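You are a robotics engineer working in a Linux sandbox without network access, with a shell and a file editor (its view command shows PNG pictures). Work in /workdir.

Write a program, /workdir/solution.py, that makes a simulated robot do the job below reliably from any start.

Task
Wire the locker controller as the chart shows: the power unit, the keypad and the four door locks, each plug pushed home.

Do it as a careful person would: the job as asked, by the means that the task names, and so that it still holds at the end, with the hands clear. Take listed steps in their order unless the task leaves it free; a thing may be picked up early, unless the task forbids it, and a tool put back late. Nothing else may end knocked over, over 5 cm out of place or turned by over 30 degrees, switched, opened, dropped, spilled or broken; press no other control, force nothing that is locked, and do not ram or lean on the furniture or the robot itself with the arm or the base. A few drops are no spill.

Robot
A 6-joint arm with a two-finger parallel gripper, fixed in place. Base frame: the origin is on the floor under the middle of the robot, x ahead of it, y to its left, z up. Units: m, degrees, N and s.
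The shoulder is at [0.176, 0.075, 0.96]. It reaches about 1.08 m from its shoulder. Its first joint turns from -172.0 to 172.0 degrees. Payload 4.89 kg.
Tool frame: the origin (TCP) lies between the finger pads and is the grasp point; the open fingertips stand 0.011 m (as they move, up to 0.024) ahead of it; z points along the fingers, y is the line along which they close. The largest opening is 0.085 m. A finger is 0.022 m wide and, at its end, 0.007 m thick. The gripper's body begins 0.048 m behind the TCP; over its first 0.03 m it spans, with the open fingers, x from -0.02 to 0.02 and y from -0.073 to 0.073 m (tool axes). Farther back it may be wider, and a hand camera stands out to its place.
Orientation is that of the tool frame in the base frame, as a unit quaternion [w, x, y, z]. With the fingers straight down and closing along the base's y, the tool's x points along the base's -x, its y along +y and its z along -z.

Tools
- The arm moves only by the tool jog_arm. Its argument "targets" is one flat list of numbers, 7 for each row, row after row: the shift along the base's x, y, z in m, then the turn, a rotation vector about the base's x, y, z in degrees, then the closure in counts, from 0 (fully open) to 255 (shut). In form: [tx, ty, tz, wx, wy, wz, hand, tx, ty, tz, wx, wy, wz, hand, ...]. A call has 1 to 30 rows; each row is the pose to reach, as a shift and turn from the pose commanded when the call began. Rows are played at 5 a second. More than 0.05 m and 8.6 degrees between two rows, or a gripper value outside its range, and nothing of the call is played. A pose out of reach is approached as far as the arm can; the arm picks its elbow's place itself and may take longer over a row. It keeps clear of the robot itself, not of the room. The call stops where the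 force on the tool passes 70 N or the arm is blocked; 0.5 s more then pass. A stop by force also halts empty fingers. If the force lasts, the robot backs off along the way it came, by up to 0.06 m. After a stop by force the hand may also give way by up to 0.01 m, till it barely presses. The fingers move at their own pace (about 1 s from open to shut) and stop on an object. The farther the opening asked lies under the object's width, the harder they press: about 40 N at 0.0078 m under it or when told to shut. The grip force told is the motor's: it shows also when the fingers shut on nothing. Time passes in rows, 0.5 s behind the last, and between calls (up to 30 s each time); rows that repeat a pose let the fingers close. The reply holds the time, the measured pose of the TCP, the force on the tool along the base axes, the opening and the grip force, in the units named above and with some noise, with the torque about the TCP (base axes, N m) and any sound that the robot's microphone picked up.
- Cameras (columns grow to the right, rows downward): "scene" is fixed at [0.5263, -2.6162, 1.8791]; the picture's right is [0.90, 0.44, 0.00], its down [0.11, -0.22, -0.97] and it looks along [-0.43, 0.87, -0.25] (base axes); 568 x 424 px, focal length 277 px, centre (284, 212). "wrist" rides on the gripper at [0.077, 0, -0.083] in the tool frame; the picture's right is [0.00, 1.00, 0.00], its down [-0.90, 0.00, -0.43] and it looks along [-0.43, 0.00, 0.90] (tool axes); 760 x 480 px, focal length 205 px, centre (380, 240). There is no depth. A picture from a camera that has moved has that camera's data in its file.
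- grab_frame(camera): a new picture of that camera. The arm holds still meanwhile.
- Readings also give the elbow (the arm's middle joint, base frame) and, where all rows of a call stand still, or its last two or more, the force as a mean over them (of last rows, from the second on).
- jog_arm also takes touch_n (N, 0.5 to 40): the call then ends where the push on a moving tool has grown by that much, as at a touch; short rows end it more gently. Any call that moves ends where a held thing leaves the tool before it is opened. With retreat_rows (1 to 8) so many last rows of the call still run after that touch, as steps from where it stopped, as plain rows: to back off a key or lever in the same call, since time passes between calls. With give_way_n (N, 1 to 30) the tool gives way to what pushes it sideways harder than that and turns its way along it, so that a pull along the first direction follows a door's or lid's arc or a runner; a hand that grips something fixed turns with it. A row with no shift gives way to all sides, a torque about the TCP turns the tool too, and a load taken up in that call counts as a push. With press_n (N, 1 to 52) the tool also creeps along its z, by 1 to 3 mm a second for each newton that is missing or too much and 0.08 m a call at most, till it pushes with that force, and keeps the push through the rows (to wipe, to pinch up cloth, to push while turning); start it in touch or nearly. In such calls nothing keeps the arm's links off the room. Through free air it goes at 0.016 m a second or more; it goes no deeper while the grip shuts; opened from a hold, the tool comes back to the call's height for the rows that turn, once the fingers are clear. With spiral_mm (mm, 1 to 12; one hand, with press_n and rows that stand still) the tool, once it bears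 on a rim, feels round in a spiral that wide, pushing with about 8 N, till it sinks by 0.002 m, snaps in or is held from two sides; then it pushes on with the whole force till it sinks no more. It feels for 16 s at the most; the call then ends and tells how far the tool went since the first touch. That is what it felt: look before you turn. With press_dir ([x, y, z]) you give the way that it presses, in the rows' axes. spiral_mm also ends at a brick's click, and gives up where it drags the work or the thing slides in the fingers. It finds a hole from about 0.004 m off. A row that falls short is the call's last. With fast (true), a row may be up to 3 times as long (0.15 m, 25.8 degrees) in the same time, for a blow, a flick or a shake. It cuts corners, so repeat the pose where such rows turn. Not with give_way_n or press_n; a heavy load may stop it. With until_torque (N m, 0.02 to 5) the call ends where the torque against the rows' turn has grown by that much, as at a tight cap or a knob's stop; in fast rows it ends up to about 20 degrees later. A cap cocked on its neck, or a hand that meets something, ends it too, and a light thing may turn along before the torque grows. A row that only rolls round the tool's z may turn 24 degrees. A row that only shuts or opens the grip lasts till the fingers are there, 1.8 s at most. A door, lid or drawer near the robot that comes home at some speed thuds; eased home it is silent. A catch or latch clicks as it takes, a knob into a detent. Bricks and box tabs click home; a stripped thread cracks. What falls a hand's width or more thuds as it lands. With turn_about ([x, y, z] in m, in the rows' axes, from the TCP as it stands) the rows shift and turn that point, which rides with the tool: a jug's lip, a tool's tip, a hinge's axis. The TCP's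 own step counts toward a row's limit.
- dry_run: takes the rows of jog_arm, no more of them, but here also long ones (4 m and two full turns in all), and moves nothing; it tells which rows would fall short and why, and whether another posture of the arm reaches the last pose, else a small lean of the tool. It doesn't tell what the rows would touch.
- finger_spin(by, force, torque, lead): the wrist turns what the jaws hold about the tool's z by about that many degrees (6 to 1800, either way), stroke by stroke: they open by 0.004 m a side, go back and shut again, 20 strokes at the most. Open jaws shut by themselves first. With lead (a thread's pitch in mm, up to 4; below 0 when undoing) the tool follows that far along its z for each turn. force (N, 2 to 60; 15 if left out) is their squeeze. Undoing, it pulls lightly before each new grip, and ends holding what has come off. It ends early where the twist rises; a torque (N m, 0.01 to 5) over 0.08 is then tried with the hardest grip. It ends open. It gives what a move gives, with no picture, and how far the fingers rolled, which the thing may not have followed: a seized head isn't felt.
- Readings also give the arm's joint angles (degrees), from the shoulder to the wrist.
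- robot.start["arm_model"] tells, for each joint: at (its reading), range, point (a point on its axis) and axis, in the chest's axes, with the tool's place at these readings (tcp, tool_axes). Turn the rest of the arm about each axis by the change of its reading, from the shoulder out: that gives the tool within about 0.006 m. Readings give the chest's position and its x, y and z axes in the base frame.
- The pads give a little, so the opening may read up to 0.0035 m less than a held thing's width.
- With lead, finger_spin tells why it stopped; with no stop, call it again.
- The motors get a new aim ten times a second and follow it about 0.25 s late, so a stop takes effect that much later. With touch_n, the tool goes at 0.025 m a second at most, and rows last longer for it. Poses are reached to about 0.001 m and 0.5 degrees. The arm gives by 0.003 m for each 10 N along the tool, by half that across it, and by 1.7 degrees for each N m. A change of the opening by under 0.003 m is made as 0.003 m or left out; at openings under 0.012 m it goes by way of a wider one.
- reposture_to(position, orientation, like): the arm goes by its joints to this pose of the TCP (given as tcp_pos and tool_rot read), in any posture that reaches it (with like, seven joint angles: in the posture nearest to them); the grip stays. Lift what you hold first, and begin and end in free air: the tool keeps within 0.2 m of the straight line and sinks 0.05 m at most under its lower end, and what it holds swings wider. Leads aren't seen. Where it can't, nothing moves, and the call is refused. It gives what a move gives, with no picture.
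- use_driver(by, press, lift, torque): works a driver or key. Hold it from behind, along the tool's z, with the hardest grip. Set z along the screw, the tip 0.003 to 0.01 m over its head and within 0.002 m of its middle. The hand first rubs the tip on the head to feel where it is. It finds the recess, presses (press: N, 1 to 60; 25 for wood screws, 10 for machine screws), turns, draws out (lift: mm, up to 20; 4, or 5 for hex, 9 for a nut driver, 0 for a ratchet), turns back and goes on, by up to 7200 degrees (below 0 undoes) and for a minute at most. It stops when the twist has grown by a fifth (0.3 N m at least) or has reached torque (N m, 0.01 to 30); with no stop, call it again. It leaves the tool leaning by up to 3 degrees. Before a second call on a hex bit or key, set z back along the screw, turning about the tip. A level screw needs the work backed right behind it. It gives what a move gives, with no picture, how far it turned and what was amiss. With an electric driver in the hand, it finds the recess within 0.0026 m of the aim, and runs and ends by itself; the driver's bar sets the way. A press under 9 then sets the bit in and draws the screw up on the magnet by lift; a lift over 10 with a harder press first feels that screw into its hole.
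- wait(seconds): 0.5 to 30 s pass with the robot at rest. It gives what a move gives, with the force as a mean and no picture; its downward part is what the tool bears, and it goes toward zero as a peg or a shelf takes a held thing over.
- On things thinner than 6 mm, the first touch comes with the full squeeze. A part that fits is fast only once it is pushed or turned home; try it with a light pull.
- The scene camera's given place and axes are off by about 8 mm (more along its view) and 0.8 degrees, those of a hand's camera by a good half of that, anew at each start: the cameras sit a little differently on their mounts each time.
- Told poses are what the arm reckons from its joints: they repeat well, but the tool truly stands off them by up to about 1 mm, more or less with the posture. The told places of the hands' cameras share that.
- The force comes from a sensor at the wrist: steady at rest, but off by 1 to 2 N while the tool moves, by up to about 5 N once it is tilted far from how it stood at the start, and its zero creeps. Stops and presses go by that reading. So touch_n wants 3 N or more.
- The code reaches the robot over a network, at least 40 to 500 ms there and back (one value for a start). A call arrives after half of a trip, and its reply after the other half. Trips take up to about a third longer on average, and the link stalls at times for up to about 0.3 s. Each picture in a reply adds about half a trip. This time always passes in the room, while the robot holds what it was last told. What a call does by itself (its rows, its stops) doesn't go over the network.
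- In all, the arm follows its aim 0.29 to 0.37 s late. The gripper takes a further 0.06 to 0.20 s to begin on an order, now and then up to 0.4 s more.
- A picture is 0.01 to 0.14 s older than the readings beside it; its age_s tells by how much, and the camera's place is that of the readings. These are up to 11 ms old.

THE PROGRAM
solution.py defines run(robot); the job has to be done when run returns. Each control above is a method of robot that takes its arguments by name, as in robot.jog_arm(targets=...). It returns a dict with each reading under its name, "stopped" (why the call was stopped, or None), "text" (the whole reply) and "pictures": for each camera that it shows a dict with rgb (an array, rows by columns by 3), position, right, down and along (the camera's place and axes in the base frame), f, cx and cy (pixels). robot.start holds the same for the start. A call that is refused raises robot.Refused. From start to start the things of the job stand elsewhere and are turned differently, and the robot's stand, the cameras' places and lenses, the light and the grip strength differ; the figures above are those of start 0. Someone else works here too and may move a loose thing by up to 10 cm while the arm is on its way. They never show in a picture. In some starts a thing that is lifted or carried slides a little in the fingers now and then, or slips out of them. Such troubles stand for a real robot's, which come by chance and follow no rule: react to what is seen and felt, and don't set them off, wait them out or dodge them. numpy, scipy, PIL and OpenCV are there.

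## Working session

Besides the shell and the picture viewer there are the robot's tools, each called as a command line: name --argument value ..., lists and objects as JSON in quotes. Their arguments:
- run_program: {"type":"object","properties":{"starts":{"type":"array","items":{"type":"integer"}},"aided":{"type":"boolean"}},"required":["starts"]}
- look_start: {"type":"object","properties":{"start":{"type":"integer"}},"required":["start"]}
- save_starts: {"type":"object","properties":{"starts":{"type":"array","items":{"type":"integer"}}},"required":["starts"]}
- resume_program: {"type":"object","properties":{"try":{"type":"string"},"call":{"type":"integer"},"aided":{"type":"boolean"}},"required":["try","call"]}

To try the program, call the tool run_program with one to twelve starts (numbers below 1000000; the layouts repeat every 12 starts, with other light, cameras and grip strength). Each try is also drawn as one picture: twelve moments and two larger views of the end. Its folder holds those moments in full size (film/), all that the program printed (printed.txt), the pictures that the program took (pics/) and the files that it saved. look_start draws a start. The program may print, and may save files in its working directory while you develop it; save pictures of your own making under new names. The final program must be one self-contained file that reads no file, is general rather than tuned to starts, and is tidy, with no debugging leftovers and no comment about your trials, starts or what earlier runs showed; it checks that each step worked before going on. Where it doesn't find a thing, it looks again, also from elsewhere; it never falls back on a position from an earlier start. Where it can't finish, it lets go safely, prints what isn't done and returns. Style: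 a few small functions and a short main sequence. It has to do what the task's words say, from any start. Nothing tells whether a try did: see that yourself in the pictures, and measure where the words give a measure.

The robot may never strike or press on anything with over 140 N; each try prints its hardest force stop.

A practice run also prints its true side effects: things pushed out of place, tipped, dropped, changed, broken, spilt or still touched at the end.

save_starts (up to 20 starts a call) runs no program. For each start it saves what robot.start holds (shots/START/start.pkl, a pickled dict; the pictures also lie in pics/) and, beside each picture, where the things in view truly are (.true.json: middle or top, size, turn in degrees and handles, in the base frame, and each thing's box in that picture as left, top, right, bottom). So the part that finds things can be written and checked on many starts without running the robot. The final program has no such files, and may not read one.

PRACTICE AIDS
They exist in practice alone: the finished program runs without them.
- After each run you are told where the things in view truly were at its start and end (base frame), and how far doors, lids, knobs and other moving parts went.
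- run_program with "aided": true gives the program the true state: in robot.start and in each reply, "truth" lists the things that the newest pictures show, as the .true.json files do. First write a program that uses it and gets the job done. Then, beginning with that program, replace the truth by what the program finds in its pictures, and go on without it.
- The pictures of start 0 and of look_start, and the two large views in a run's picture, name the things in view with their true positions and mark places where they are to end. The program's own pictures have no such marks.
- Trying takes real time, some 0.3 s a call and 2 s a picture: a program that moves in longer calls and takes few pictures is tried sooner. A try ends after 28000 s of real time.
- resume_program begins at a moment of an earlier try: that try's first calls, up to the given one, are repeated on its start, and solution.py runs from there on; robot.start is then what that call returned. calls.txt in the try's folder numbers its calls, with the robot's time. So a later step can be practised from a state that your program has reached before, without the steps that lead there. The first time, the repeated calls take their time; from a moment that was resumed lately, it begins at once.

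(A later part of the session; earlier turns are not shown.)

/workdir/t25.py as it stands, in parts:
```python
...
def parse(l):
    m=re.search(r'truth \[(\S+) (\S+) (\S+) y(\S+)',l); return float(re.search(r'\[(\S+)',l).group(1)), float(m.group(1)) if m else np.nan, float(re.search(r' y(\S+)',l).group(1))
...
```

View /workdir/pics/verify_073_0.png

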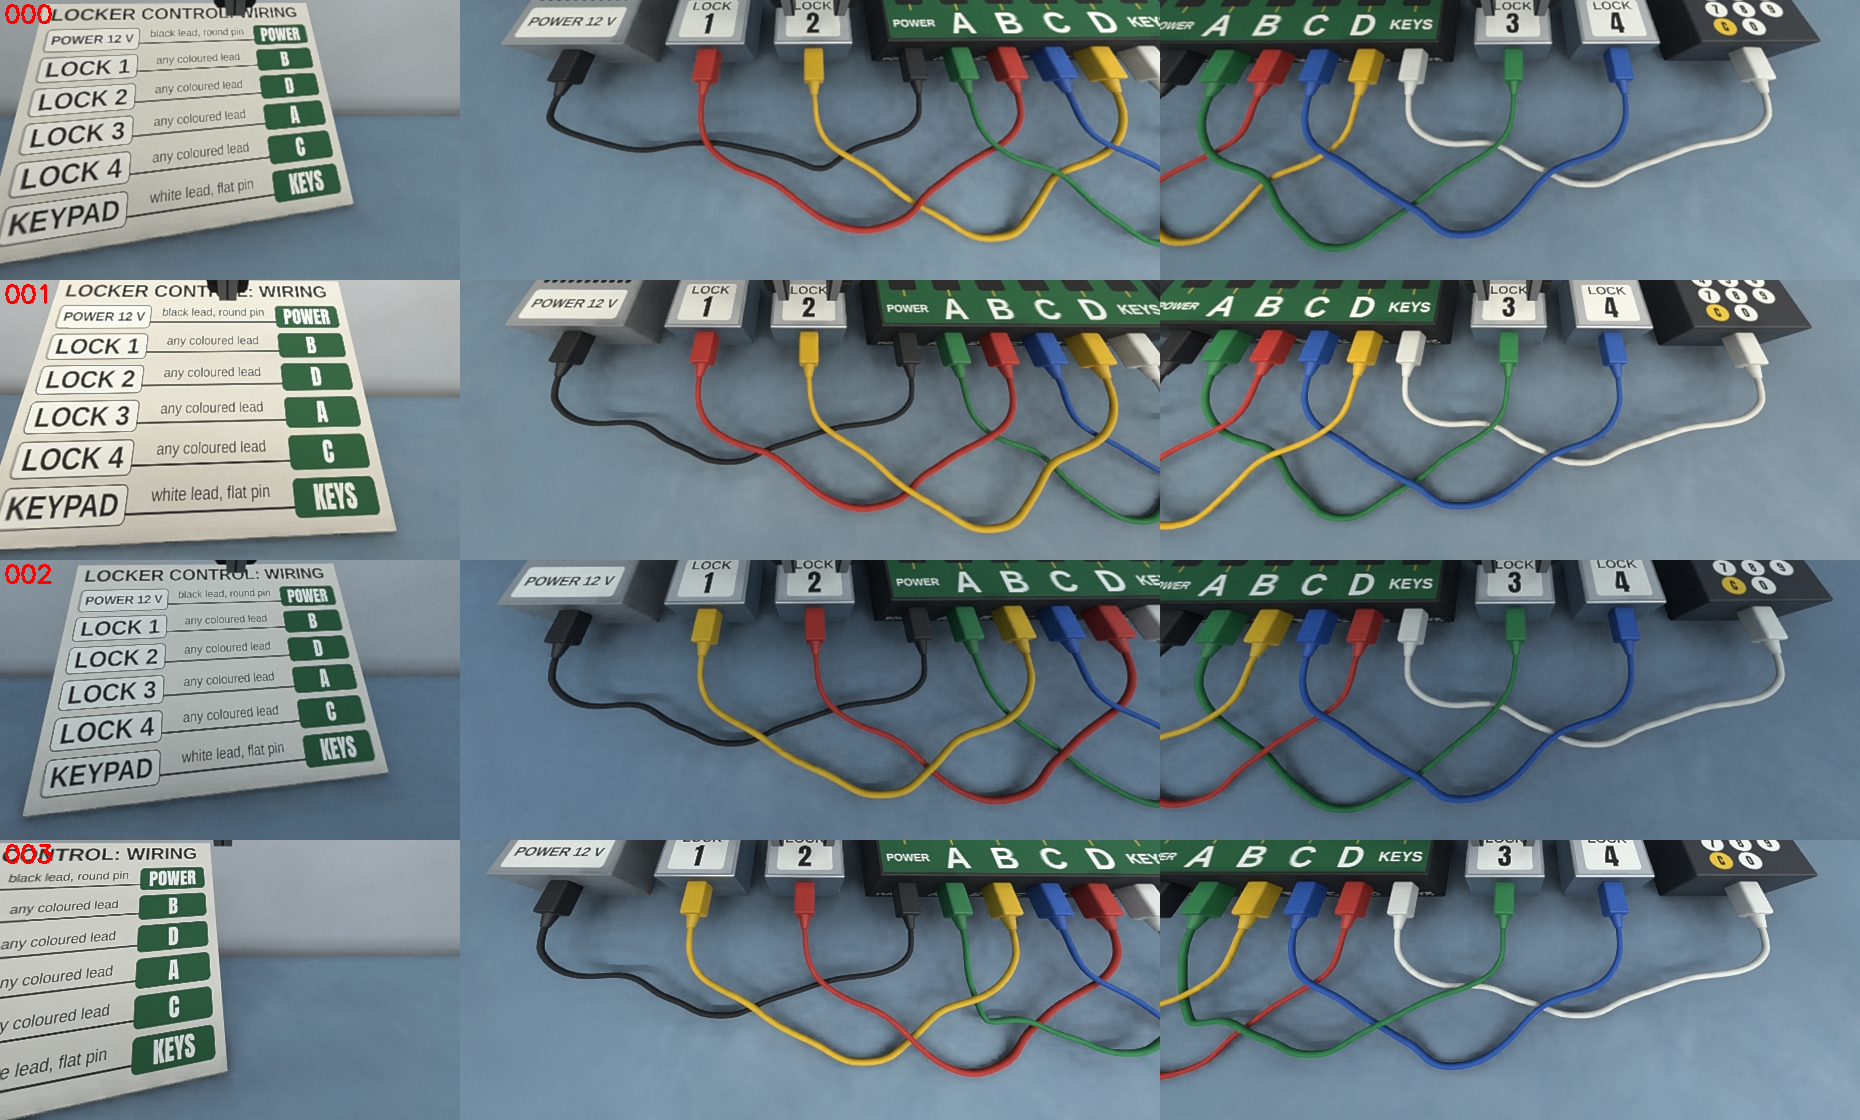

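View /workdir/pics/verify_073_1.png

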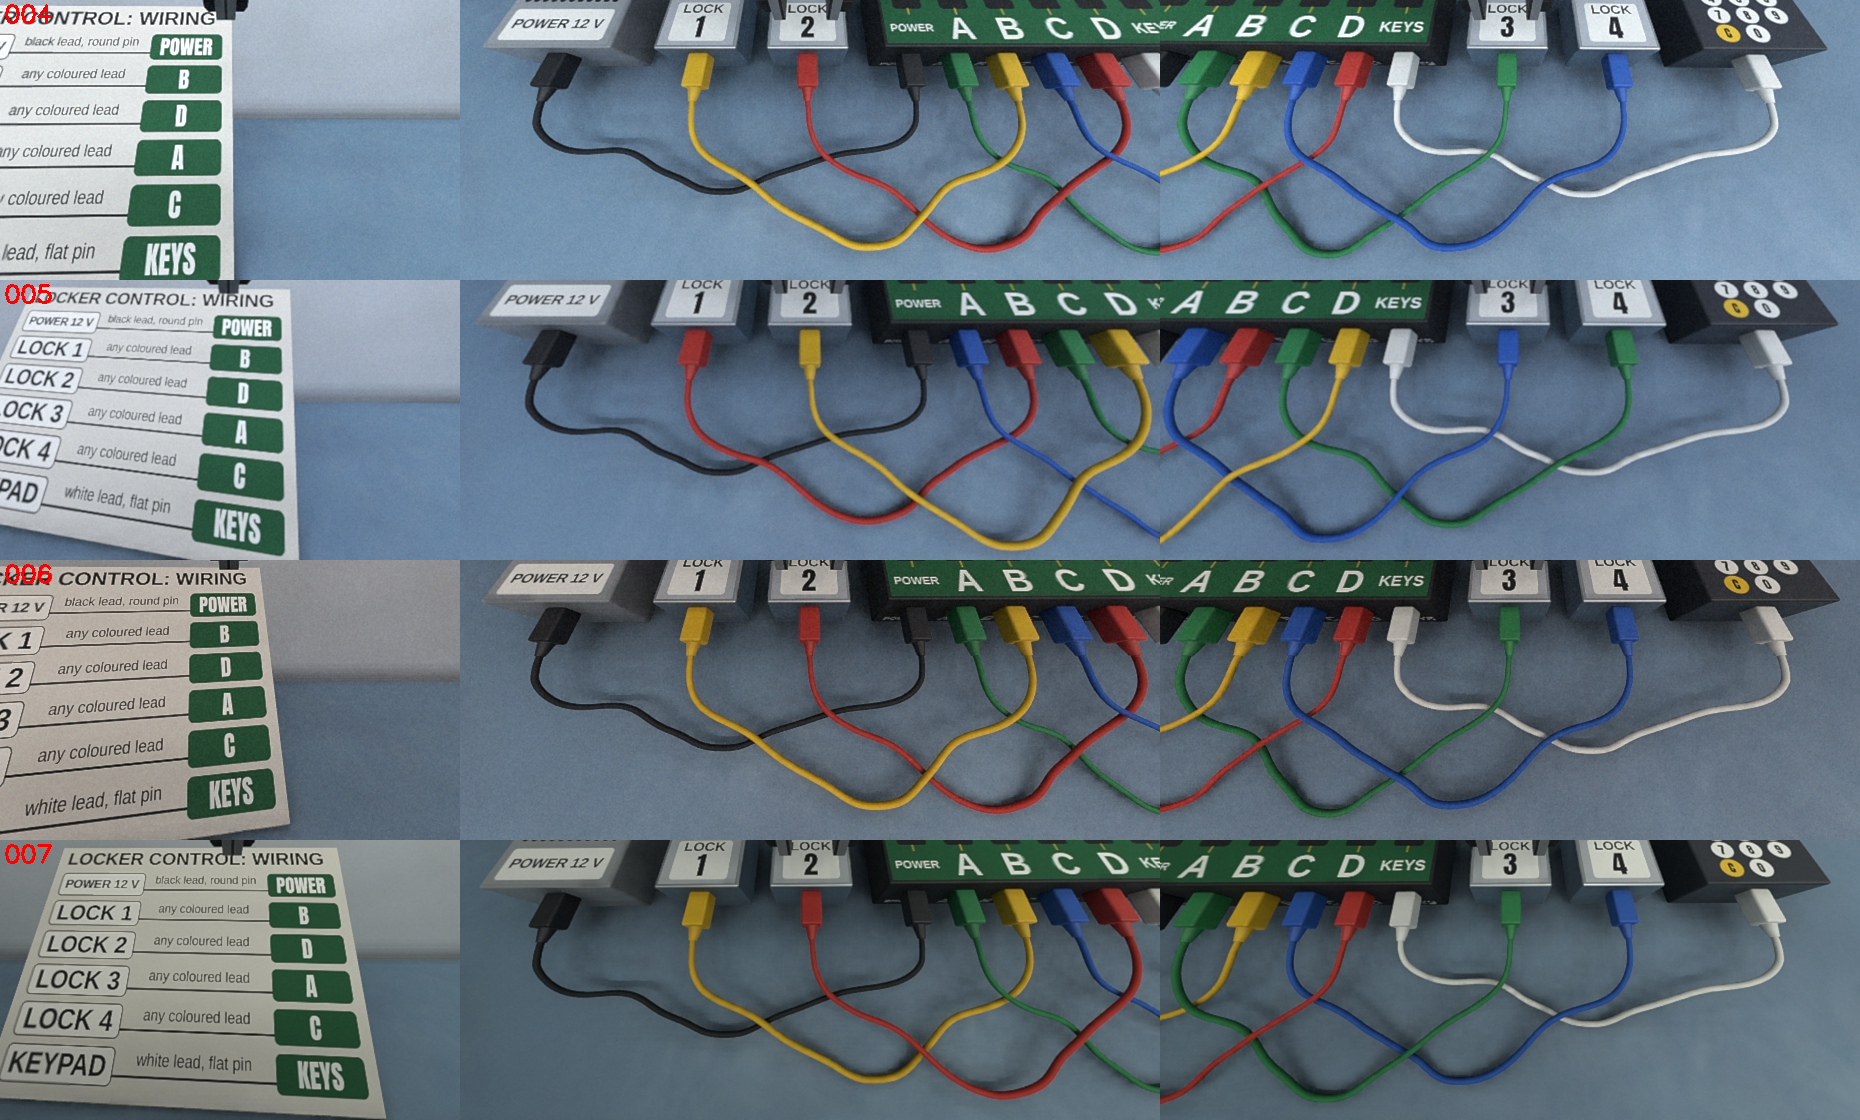

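View /workdir/pics/verify_073_2.png

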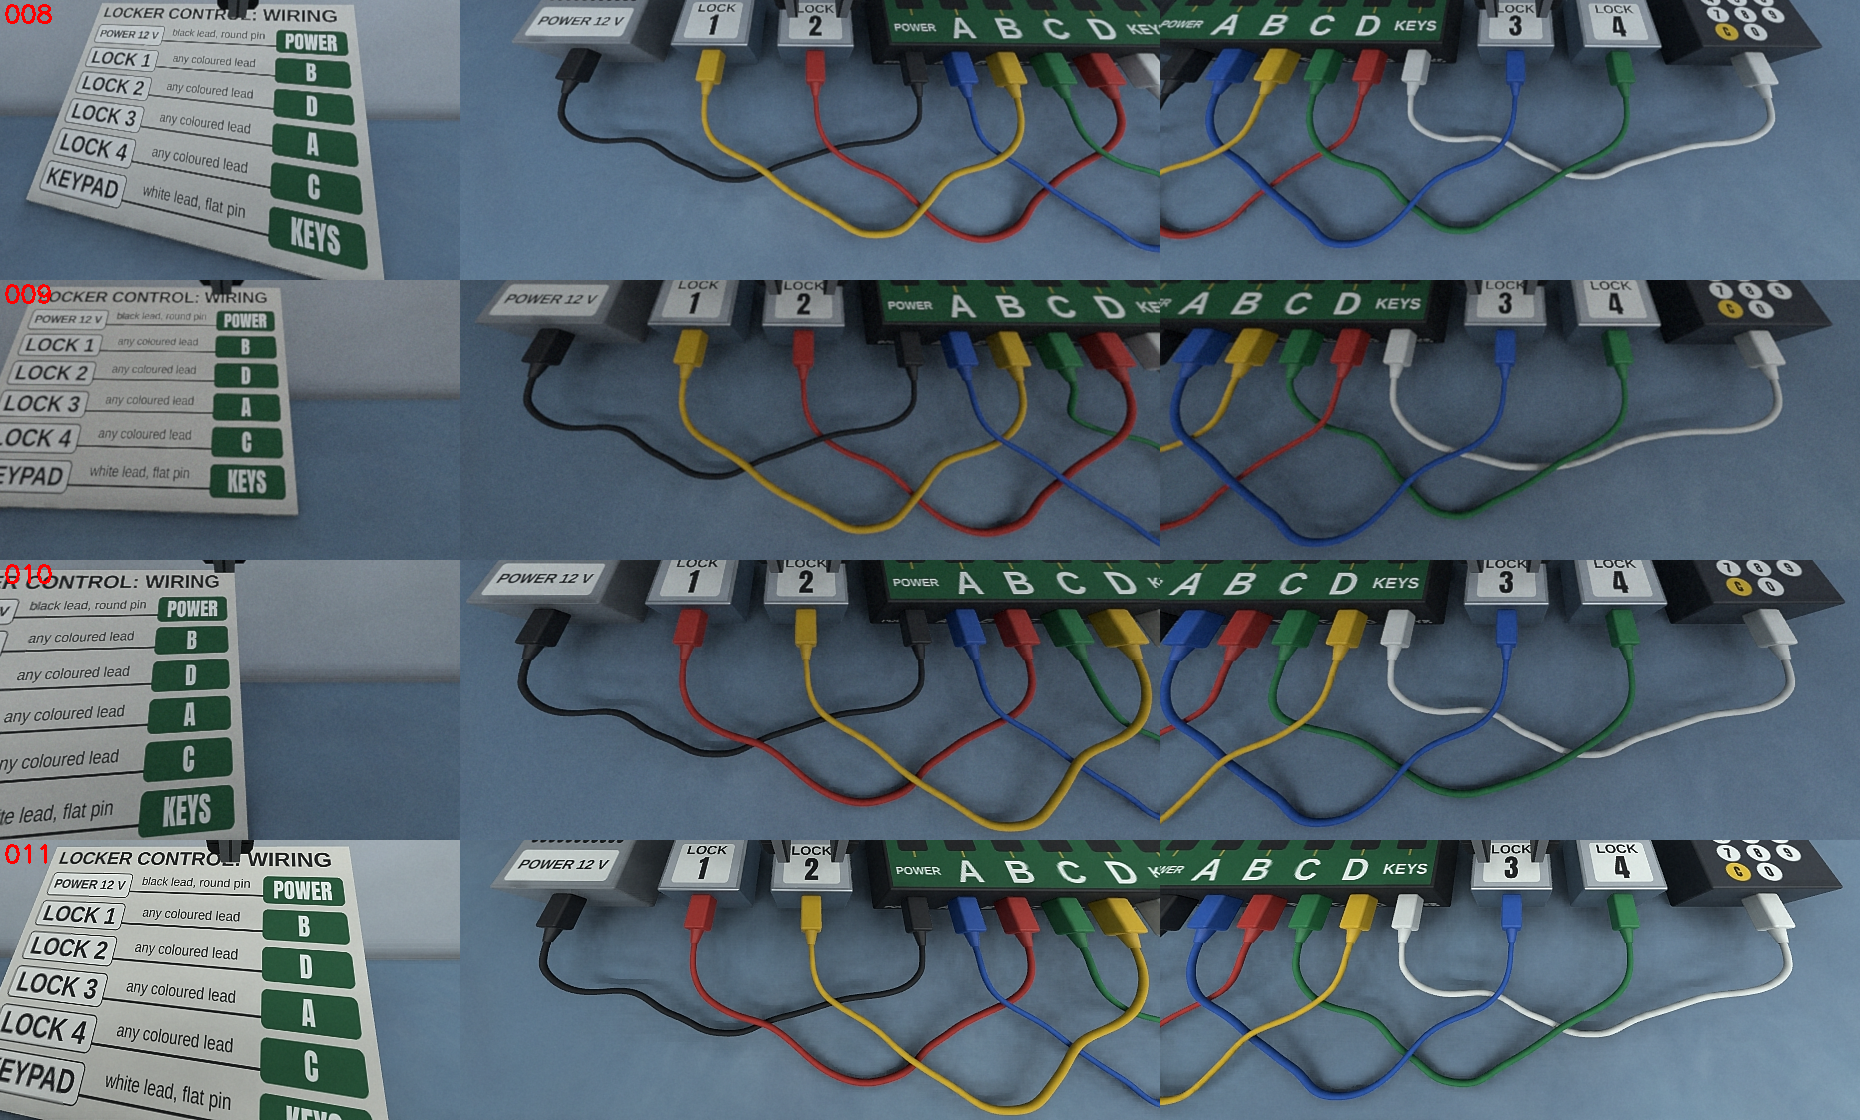

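```bash
cd /workdir && cmp solution.py solution_072.py && cat > ev2.py <<'E'
import glob, sys
for run, pic in [("072_start601",61),("072_start603",64),("072_start608",101),("073_start840001",64),("073_start840003",62),("073_start840008",63),("073_start840008",276),("073_start840008",443),("073_start840003",525)]:
    J = sorted(int(j.split('/')[-1].split('_')[0]) for j in glob.glob(f'runs/{run}/pics/*_wrist.json'))
    C = [l.split() for l in open(f'runs/{run}/calls.txt')]
    G = [int(c[0]) for c in C if c[3] == 'grab_frame']
    k = J.index(pic) - (len(J) - len(G))
    a, b = G[k], G[k + 1]
    print(run, pic, ' '.join(f"{C[i][0]}:{float(C[i][1]) - float(C[i-1][1]):.1f}" for i in range(a, b)))
E
python3 ev2.py
cat > solution.py <<'E'
def run(robot):
    r = robot.start
    print(r.get("stopped"), "| opening", r.get("opening"), "| tcp", r.get("tcp_pos"), "|", r["text"].partition("heard:")[2][:60])
E
```

```text
072_start601 61 51:4.0 52:3.8 53:1.4 54:2.0 55:1.9 56:3.2 57:4.6 58:3.4 59:2.4 60:2.0 61:3.5 62:0.1
072_start603 64 51:2.4 52:3.9 53:1.4 54:2.1 55:2.0 56:3.5 57:3.1 58:3.5 59:1.8 60:2.1 61:4.8 62:0.3
072_start608 101 83:2.9 84:3.8 85:1.5 86:1.4 87:2.0 88:2.0 89:3.3 90:4.7 91:3.4 92:1.9 93:2.0 94:3.4 95:0.2
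073_start840001 64 51:4.3 52:3.9 53:1.6 54:1.5 55:1.6 56:2.1 57:2.1 58:3.5 59:4.8 60:3.2 61:1.9 62:2.2 63:3.7 64:0.4
073_start840003 62 51:2.5 52:3.8 53:1.3 54:1.4 55:1.4 56:1.9 57:1.9 58:3.2 59:3.1 60:3.4 61:2.3 62:1.9 63:4.8 64:0.1
073_start840008 63 51:2.9 52:3.9 53:1.4 54:2.4 55:2.0 56:3.3 57:4.7 58:3.3 59:2.0 60:2.1 61:3.4 62:0.2
073_start840008 276 235:2.7 236:3.9 237:1.4 238:2.3 239:1.9 240:2.3 241:2.1 242:1.6 243:3.4 244:0.3
073_start840008 443 393:2.3 394:3.8 395:1.5 396:2.0 397:2.0 398:3.3 399:7.9 400:2.6 401:1.4 402:3.9 403:4.5 404:3.0 405:2.4 406:2.4 407:8.5 408:2.8 409:2.5 410:2.0 411:4.2 412:0.3
073_start840003 525 471:3.9 472:3.8 473:1.4 474:1.9 475:1.9 476:3.2 477:16.0 478:2.4 479:3.0 480:1.6 481:1.3 482:1.4 483:1.3 484:3.1 485:1.6 486:1.3 487:3.2 488:1.5 489:1.4 490:3.0 491:1.6 492:1.3 493:1.4 494:1.4 495:3.1 496:1.6 497:1.3 498:1.4 499:3.0 500:1.6 501:1.4 502:1.3 503:3.0 504:1.6 505:1.3 506:3.9 507:4.0 508:2.7 509:2.4 510:1.8 511:1.3 512:0.1
```

resume_program --try "072_start601" --call 58

```text
start 601: the program ran to its end; ended at 103 s after 0 calls; force stops 0; side effects: bank white lead a is still touched; picture: runs/074_start601/film.png
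truly, at the start (base frame, m): black lead middle [0.568, 0.297, 0.743]; black plug middle [0.422, 0.412, 0.747], turned 51.0 degrees; black plug middle [0.712, 0.18, 0.747], turned -129.0 degrees; white lead middle [0.89, -0.011, 0.743]; white plug middle [0.787, 0.143, 0.747], turned 33.0 degrees; white plug middle [0.991, -0.167, 0.747], turned -147.0 degrees; red lead middle [0.484, 0.278, 0.743]; red plug middle [0.361, 0.421, 0.747], turned 41.0 degrees; red plug middle [0.605, 0.135, 0.747], turned -139.0 degrees; yellow lead middle [0.491, 0.154, 0.743]; yellow plug middle [0.361, 0.289, 0.747], turned 44.0 degrees; yellow plug middle [0.62, 0.018, 0.747], turned -136.0 degrees; green lead middle [0.876, -0.078, 0.743]; green plug middle [0.771, 0.077, 0.747], turned 34.0 degrees; green plug middle [0.979, -0.235, 0.747], turned -146.0 degrees; blue lead middle [0.903, -0.168, 0.743]
truly, at the end (base frame, m): black lead middle [0.568, 0.297, 0.743]; white lead middle [0.86, -0.044, 0.744]; white plug middle [0.725, 0.08, 0.748], turned 34.0 degrees; red lead middle [0.484, 0.278, 0.743]; yellow lead middle [0.491, 0.154, 0.743]; yellow plug middle [0.62, 0.018, 0.747], turned -136.0 degrees; green lead middle [0.876, -0.078, 0.743]; green plug middle [0.771, 0.077, 0.747], turned 34.0 degrees; blue plug middle [0.799, -0.012, 0.747], turned 38.0 degrees; wiring chart middle [1.024, 0.304, 0.873], turned -43.0 degrees
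None | opening 0.0165 | tcp [0.7271, 0.0766, 0.7712] |
```

resume_program --try "073_start840008" --call 240

```text
start 840008: the program ran to its end; ended at 516 s after 0 calls; force stops 0; side effects: none; picture: runs/075_start840008/film.png
truly, at the start (base frame, m): black lead middle [0.819, -0.229, 0.743]; black plug middle [0.942, -0.089, 0.747], turned -42.0 degrees; black plug middle [0.694, -0.366, 0.747], turned 138.0 degrees; white lead middle [0.411, -0.606, 0.743]; white plug middle [0.568, -0.508, 0.747], turned -58.0 degrees; white plug middle [0.253, -0.702, 0.747], turned 122.0 degrees; red lead middle [0.72, -0.298, 0.743]; red plug middle [0.592, -0.435, 0.747], turned 138.0 degrees; green lead middle [0.39, -0.474, 0.744]; green plug middle [0.477, -0.307, 0.747], turned -25.0 degrees; green plug middle [0.272, -0.617, 0.747], turned 133.0 degrees; blue lead middle [0.373, -0.436, 0.743]; blue plug middle [0.211, -0.531, 0.747], turned 120.0 degrees
truly, at the end (base frame, m): black lead middle [0.749, -0.262, 0.761]; black plug middle [0.69, -0.407, 0.772], turned -135.0 degrees; white lead middle [0.403, -0.608, 0.761]; white plug middle [0.548, -0.548, 0.772], turned -135.0 degrees; red lead middle [0.6, -0.363, 0.749]; red plug middle [0.578, -0.522, 0.772], turned -135.0 degrees; yellow plug middle [0.596, -0.24, 0.747], turned 133.0 degrees; green lead middle [0.388, -0.472, 0.744]; green plug middle [0.477, -0.306, 0.747], turned -27.0 degrees; blue lead middle [0.367, -0.437, 0.743]; blue plug middle [0.53, -0.353, 0.747], turned -62.0 degrees; wiring chart middle [0.779, -0.719, 0.873], turned -147.0 degrees
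stopped in row 2: the held thing left the tool; the commanded pose is now the measured one | opening 0.0 | tcp [0.5162, -0.359, 0.8162] |
```

resume_program --try "073_start840008" --call 404

```text
start 840008: the program ran to its end; ended at 888 s after 0 calls; force stops 0; side effects: bank blue lead b is still touched; picture: runs/076_start840008/film.png
truly, at the start (base frame, m): black lead middle [0.819, -0.229, 0.743]; black plug middle [0.942, -0.089, 0.747], turned -42.0 degrees; black plug middle [0.694, -0.366, 0.747], turned 138.0 degrees; white lead middle [0.411, -0.606, 0.743]; white plug middle [0.568, -0.508, 0.747], turned -58.0 degrees; white plug middle [0.253, -0.702, 0.747], turned 122.0 degrees; red lead middle [0.72, -0.298, 0.743]; red plug middle [0.592, -0.435, 0.747], turned 138.0 degrees; green lead middle [0.39, -0.474, 0.744]; green plug middle [0.477, -0.307, 0.747], turned -25.0 degrees; green plug middle [0.272, -0.617, 0.747], turned 133.0 degrees; blue lead middle [0.373, -0.436, 0.743]; blue plug middle [0.211, -0.531, 0.747], turned 120.0 degrees
truly, at the end (base frame, m): black plug middle [0.69, -0.407, 0.772], turned -135.0 degrees; white lead middle [0.403, -0.608, 0.761]; white plug middle [0.548, -0.548, 0.772], turned -135.0 degrees; white plug middle [0.343, -0.753, 0.772], turned -136.0 degrees; red lead middle [0.607, -0.378, 0.756]; red plug middle [0.578, -0.522, 0.772], turned -135.0 degrees; green lead middle [0.426, -0.514, 0.753]; green plug middle [0.426, -0.674, 0.772], turned -135.0 degrees; blue lead middle [0.517, -0.466, 0.769]; blue plug middle [0.663, -0.437, 0.772], turned -134.0 degrees; blue plug middle [0.481, -0.604, 0.779], turned -135.0 degrees; wiring chart middle [0.779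, -0.719, 0.873], turned -147.0 degrees
stopped in row 10: the force on the tool changed by as much as was asked; the commanded pose now lies on the row's line, as far along as the tool got | opening 0.0159 | tcp [0.488, -0.6106, 0.8069] |
```

```bash
cd /workdir && python3 - <<'E'
import cv2, numpy as np
T=[]
for run,pics in [("072_start601",(61,89)),("072_start603",(64,92)),("073_start840008",(63,91)),("073_start840008",(276,296)),("073_start840008",(443,474)),("073_start840003",(525,569)),("073_start840001",(290,313)),("072_start601",(294,341))]:
    for k in pics:
        im=cv2.rotate(cv2.imread(f'runs/{run}/pics/{k:03d}_wrist.png'),cv2.ROTATE_180)
        im=np.ascontiguousarray(cv2.resize(im[200:400,220:540],None,fx=1.35,fy=1.35,interpolation=cv2.INTER_CUBIC))
        cv2.putText(im,f"{run.split('start')[1]} {k}",(4,im.shape[0]-8),0,0.7,(0,0,255),2); T.append(im)
cv2.imwrite('pics/retries_073.png',np.vstack([np.hstack(T[i:i+4]) for i in range(0,len(T),4)]))
E
```

```text
(no output)
```

View /workdir/pics/retries_073.png

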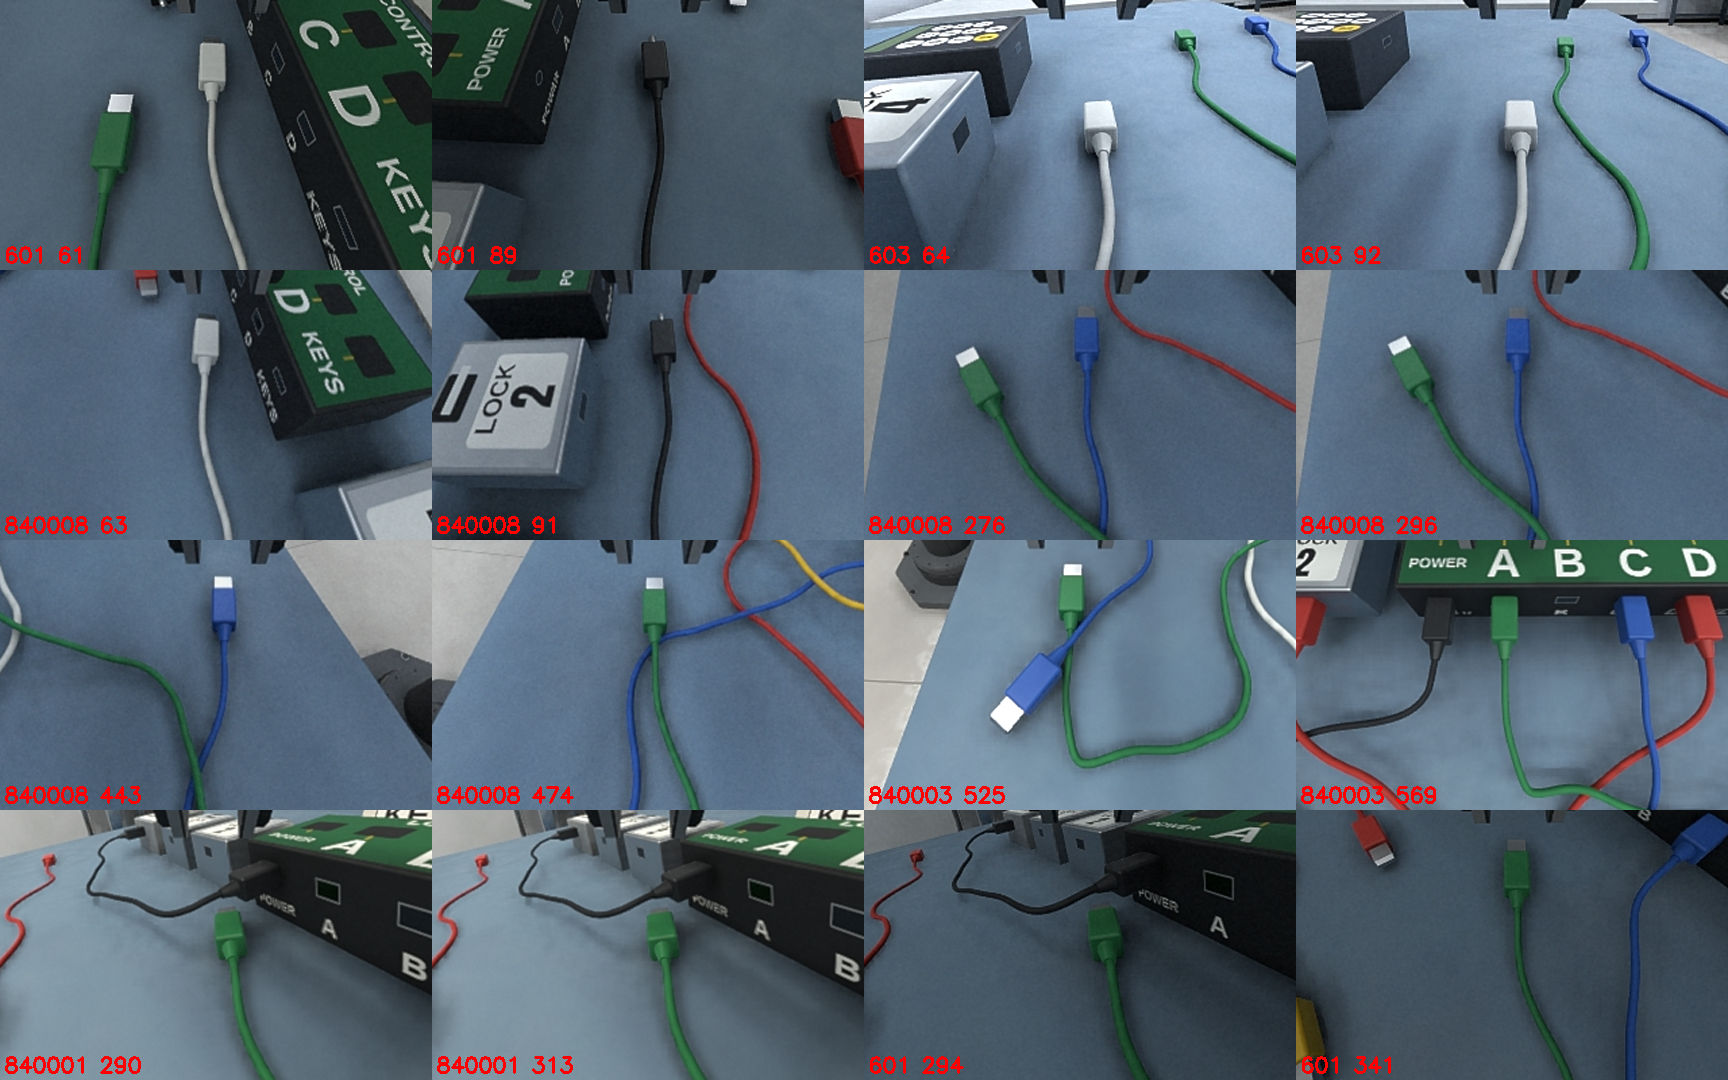

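```bash
cd /workdir && cp solution_072.py solution.py && cmp solution.py runs/073_start840011/solution.py && cmp solution.py runs/072_start600/solution.py && echo identical && python3 - <<'E'
import ast, re
s = open('/workdir/solution.py').read()
t = ast.parse(s)
names = [n.name for n in ast.walk(t) if isinstance(n, (ast.FunctionDef, ast.ClassDef))] + [x.id for n in t.body if isinstance(n, ast.Assign) for x in ast.walk(n.targets[0]) if isinstance(x, ast.Name)]
print("unused:", [n for n in names if len(re.findall(rf'\b{n}\b', s)) < 2])
print("file access / leftovers:", re.findall(r'\bopen\(|pickle|truth|# DEV|imwrite|Recorder', s))
print("comments:", [l.strip() for l in s.splitlines() if re.search(r'(^|\s)# ', l) and 'GLYPHS' not in l and '"C":' not in l])
E
tail -16 solution.py
```

```text
identical
unused: ['run', '__init__']
file access / leftovers: []
comments: ['# The equipment, in m. Socket offsets only centre the search for each socket.', '# ---------------------------------------------------------------- geometry', '# ---------------------------------------------------------------- devices and chart', '# ---------------------------------------------------------------- plugs', "# Each lead's look against the bench top: log red/green, log blue/green, half the log brightness.", '# ---------------------------------------------------------------- arm', '# ---------------------------------------------------------------- looking round', '# ---------------------------------------------------------------- handling', 'put_down(arm, free_spot(view, plug), grasp)  # A rolled hand holds a keyed pin askew.', '# ---------------------------------------------------------------- the job', "# By socket name: its place, its lead's colour, the socket at the lead's other end, and how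 the work on it stands."]
        arm.shift((0, 0, -CARRY_HEIGHT), step=0.004, touch_n=8)
    let_go(arm)


def run(robot):
    arm, seated = Arm(robot), set()
    try:
        arm.bench = find_bench(arm)
        chart = study_chart(arm)
        sockets = measure_sockets(arm)
        wire(arm, plan_job(arm, chart, sockets, seated))
    except (Stuck, robot.Refused) as trouble:
        print("Stopped:", trouble)
    withdraw(arm)
    missing = [name for name in SOCKETS if name not in seated]
    print(f"Not done: no plug is home in {', '.join(missing)}." if missing else "All twelve plugs are home.")
```

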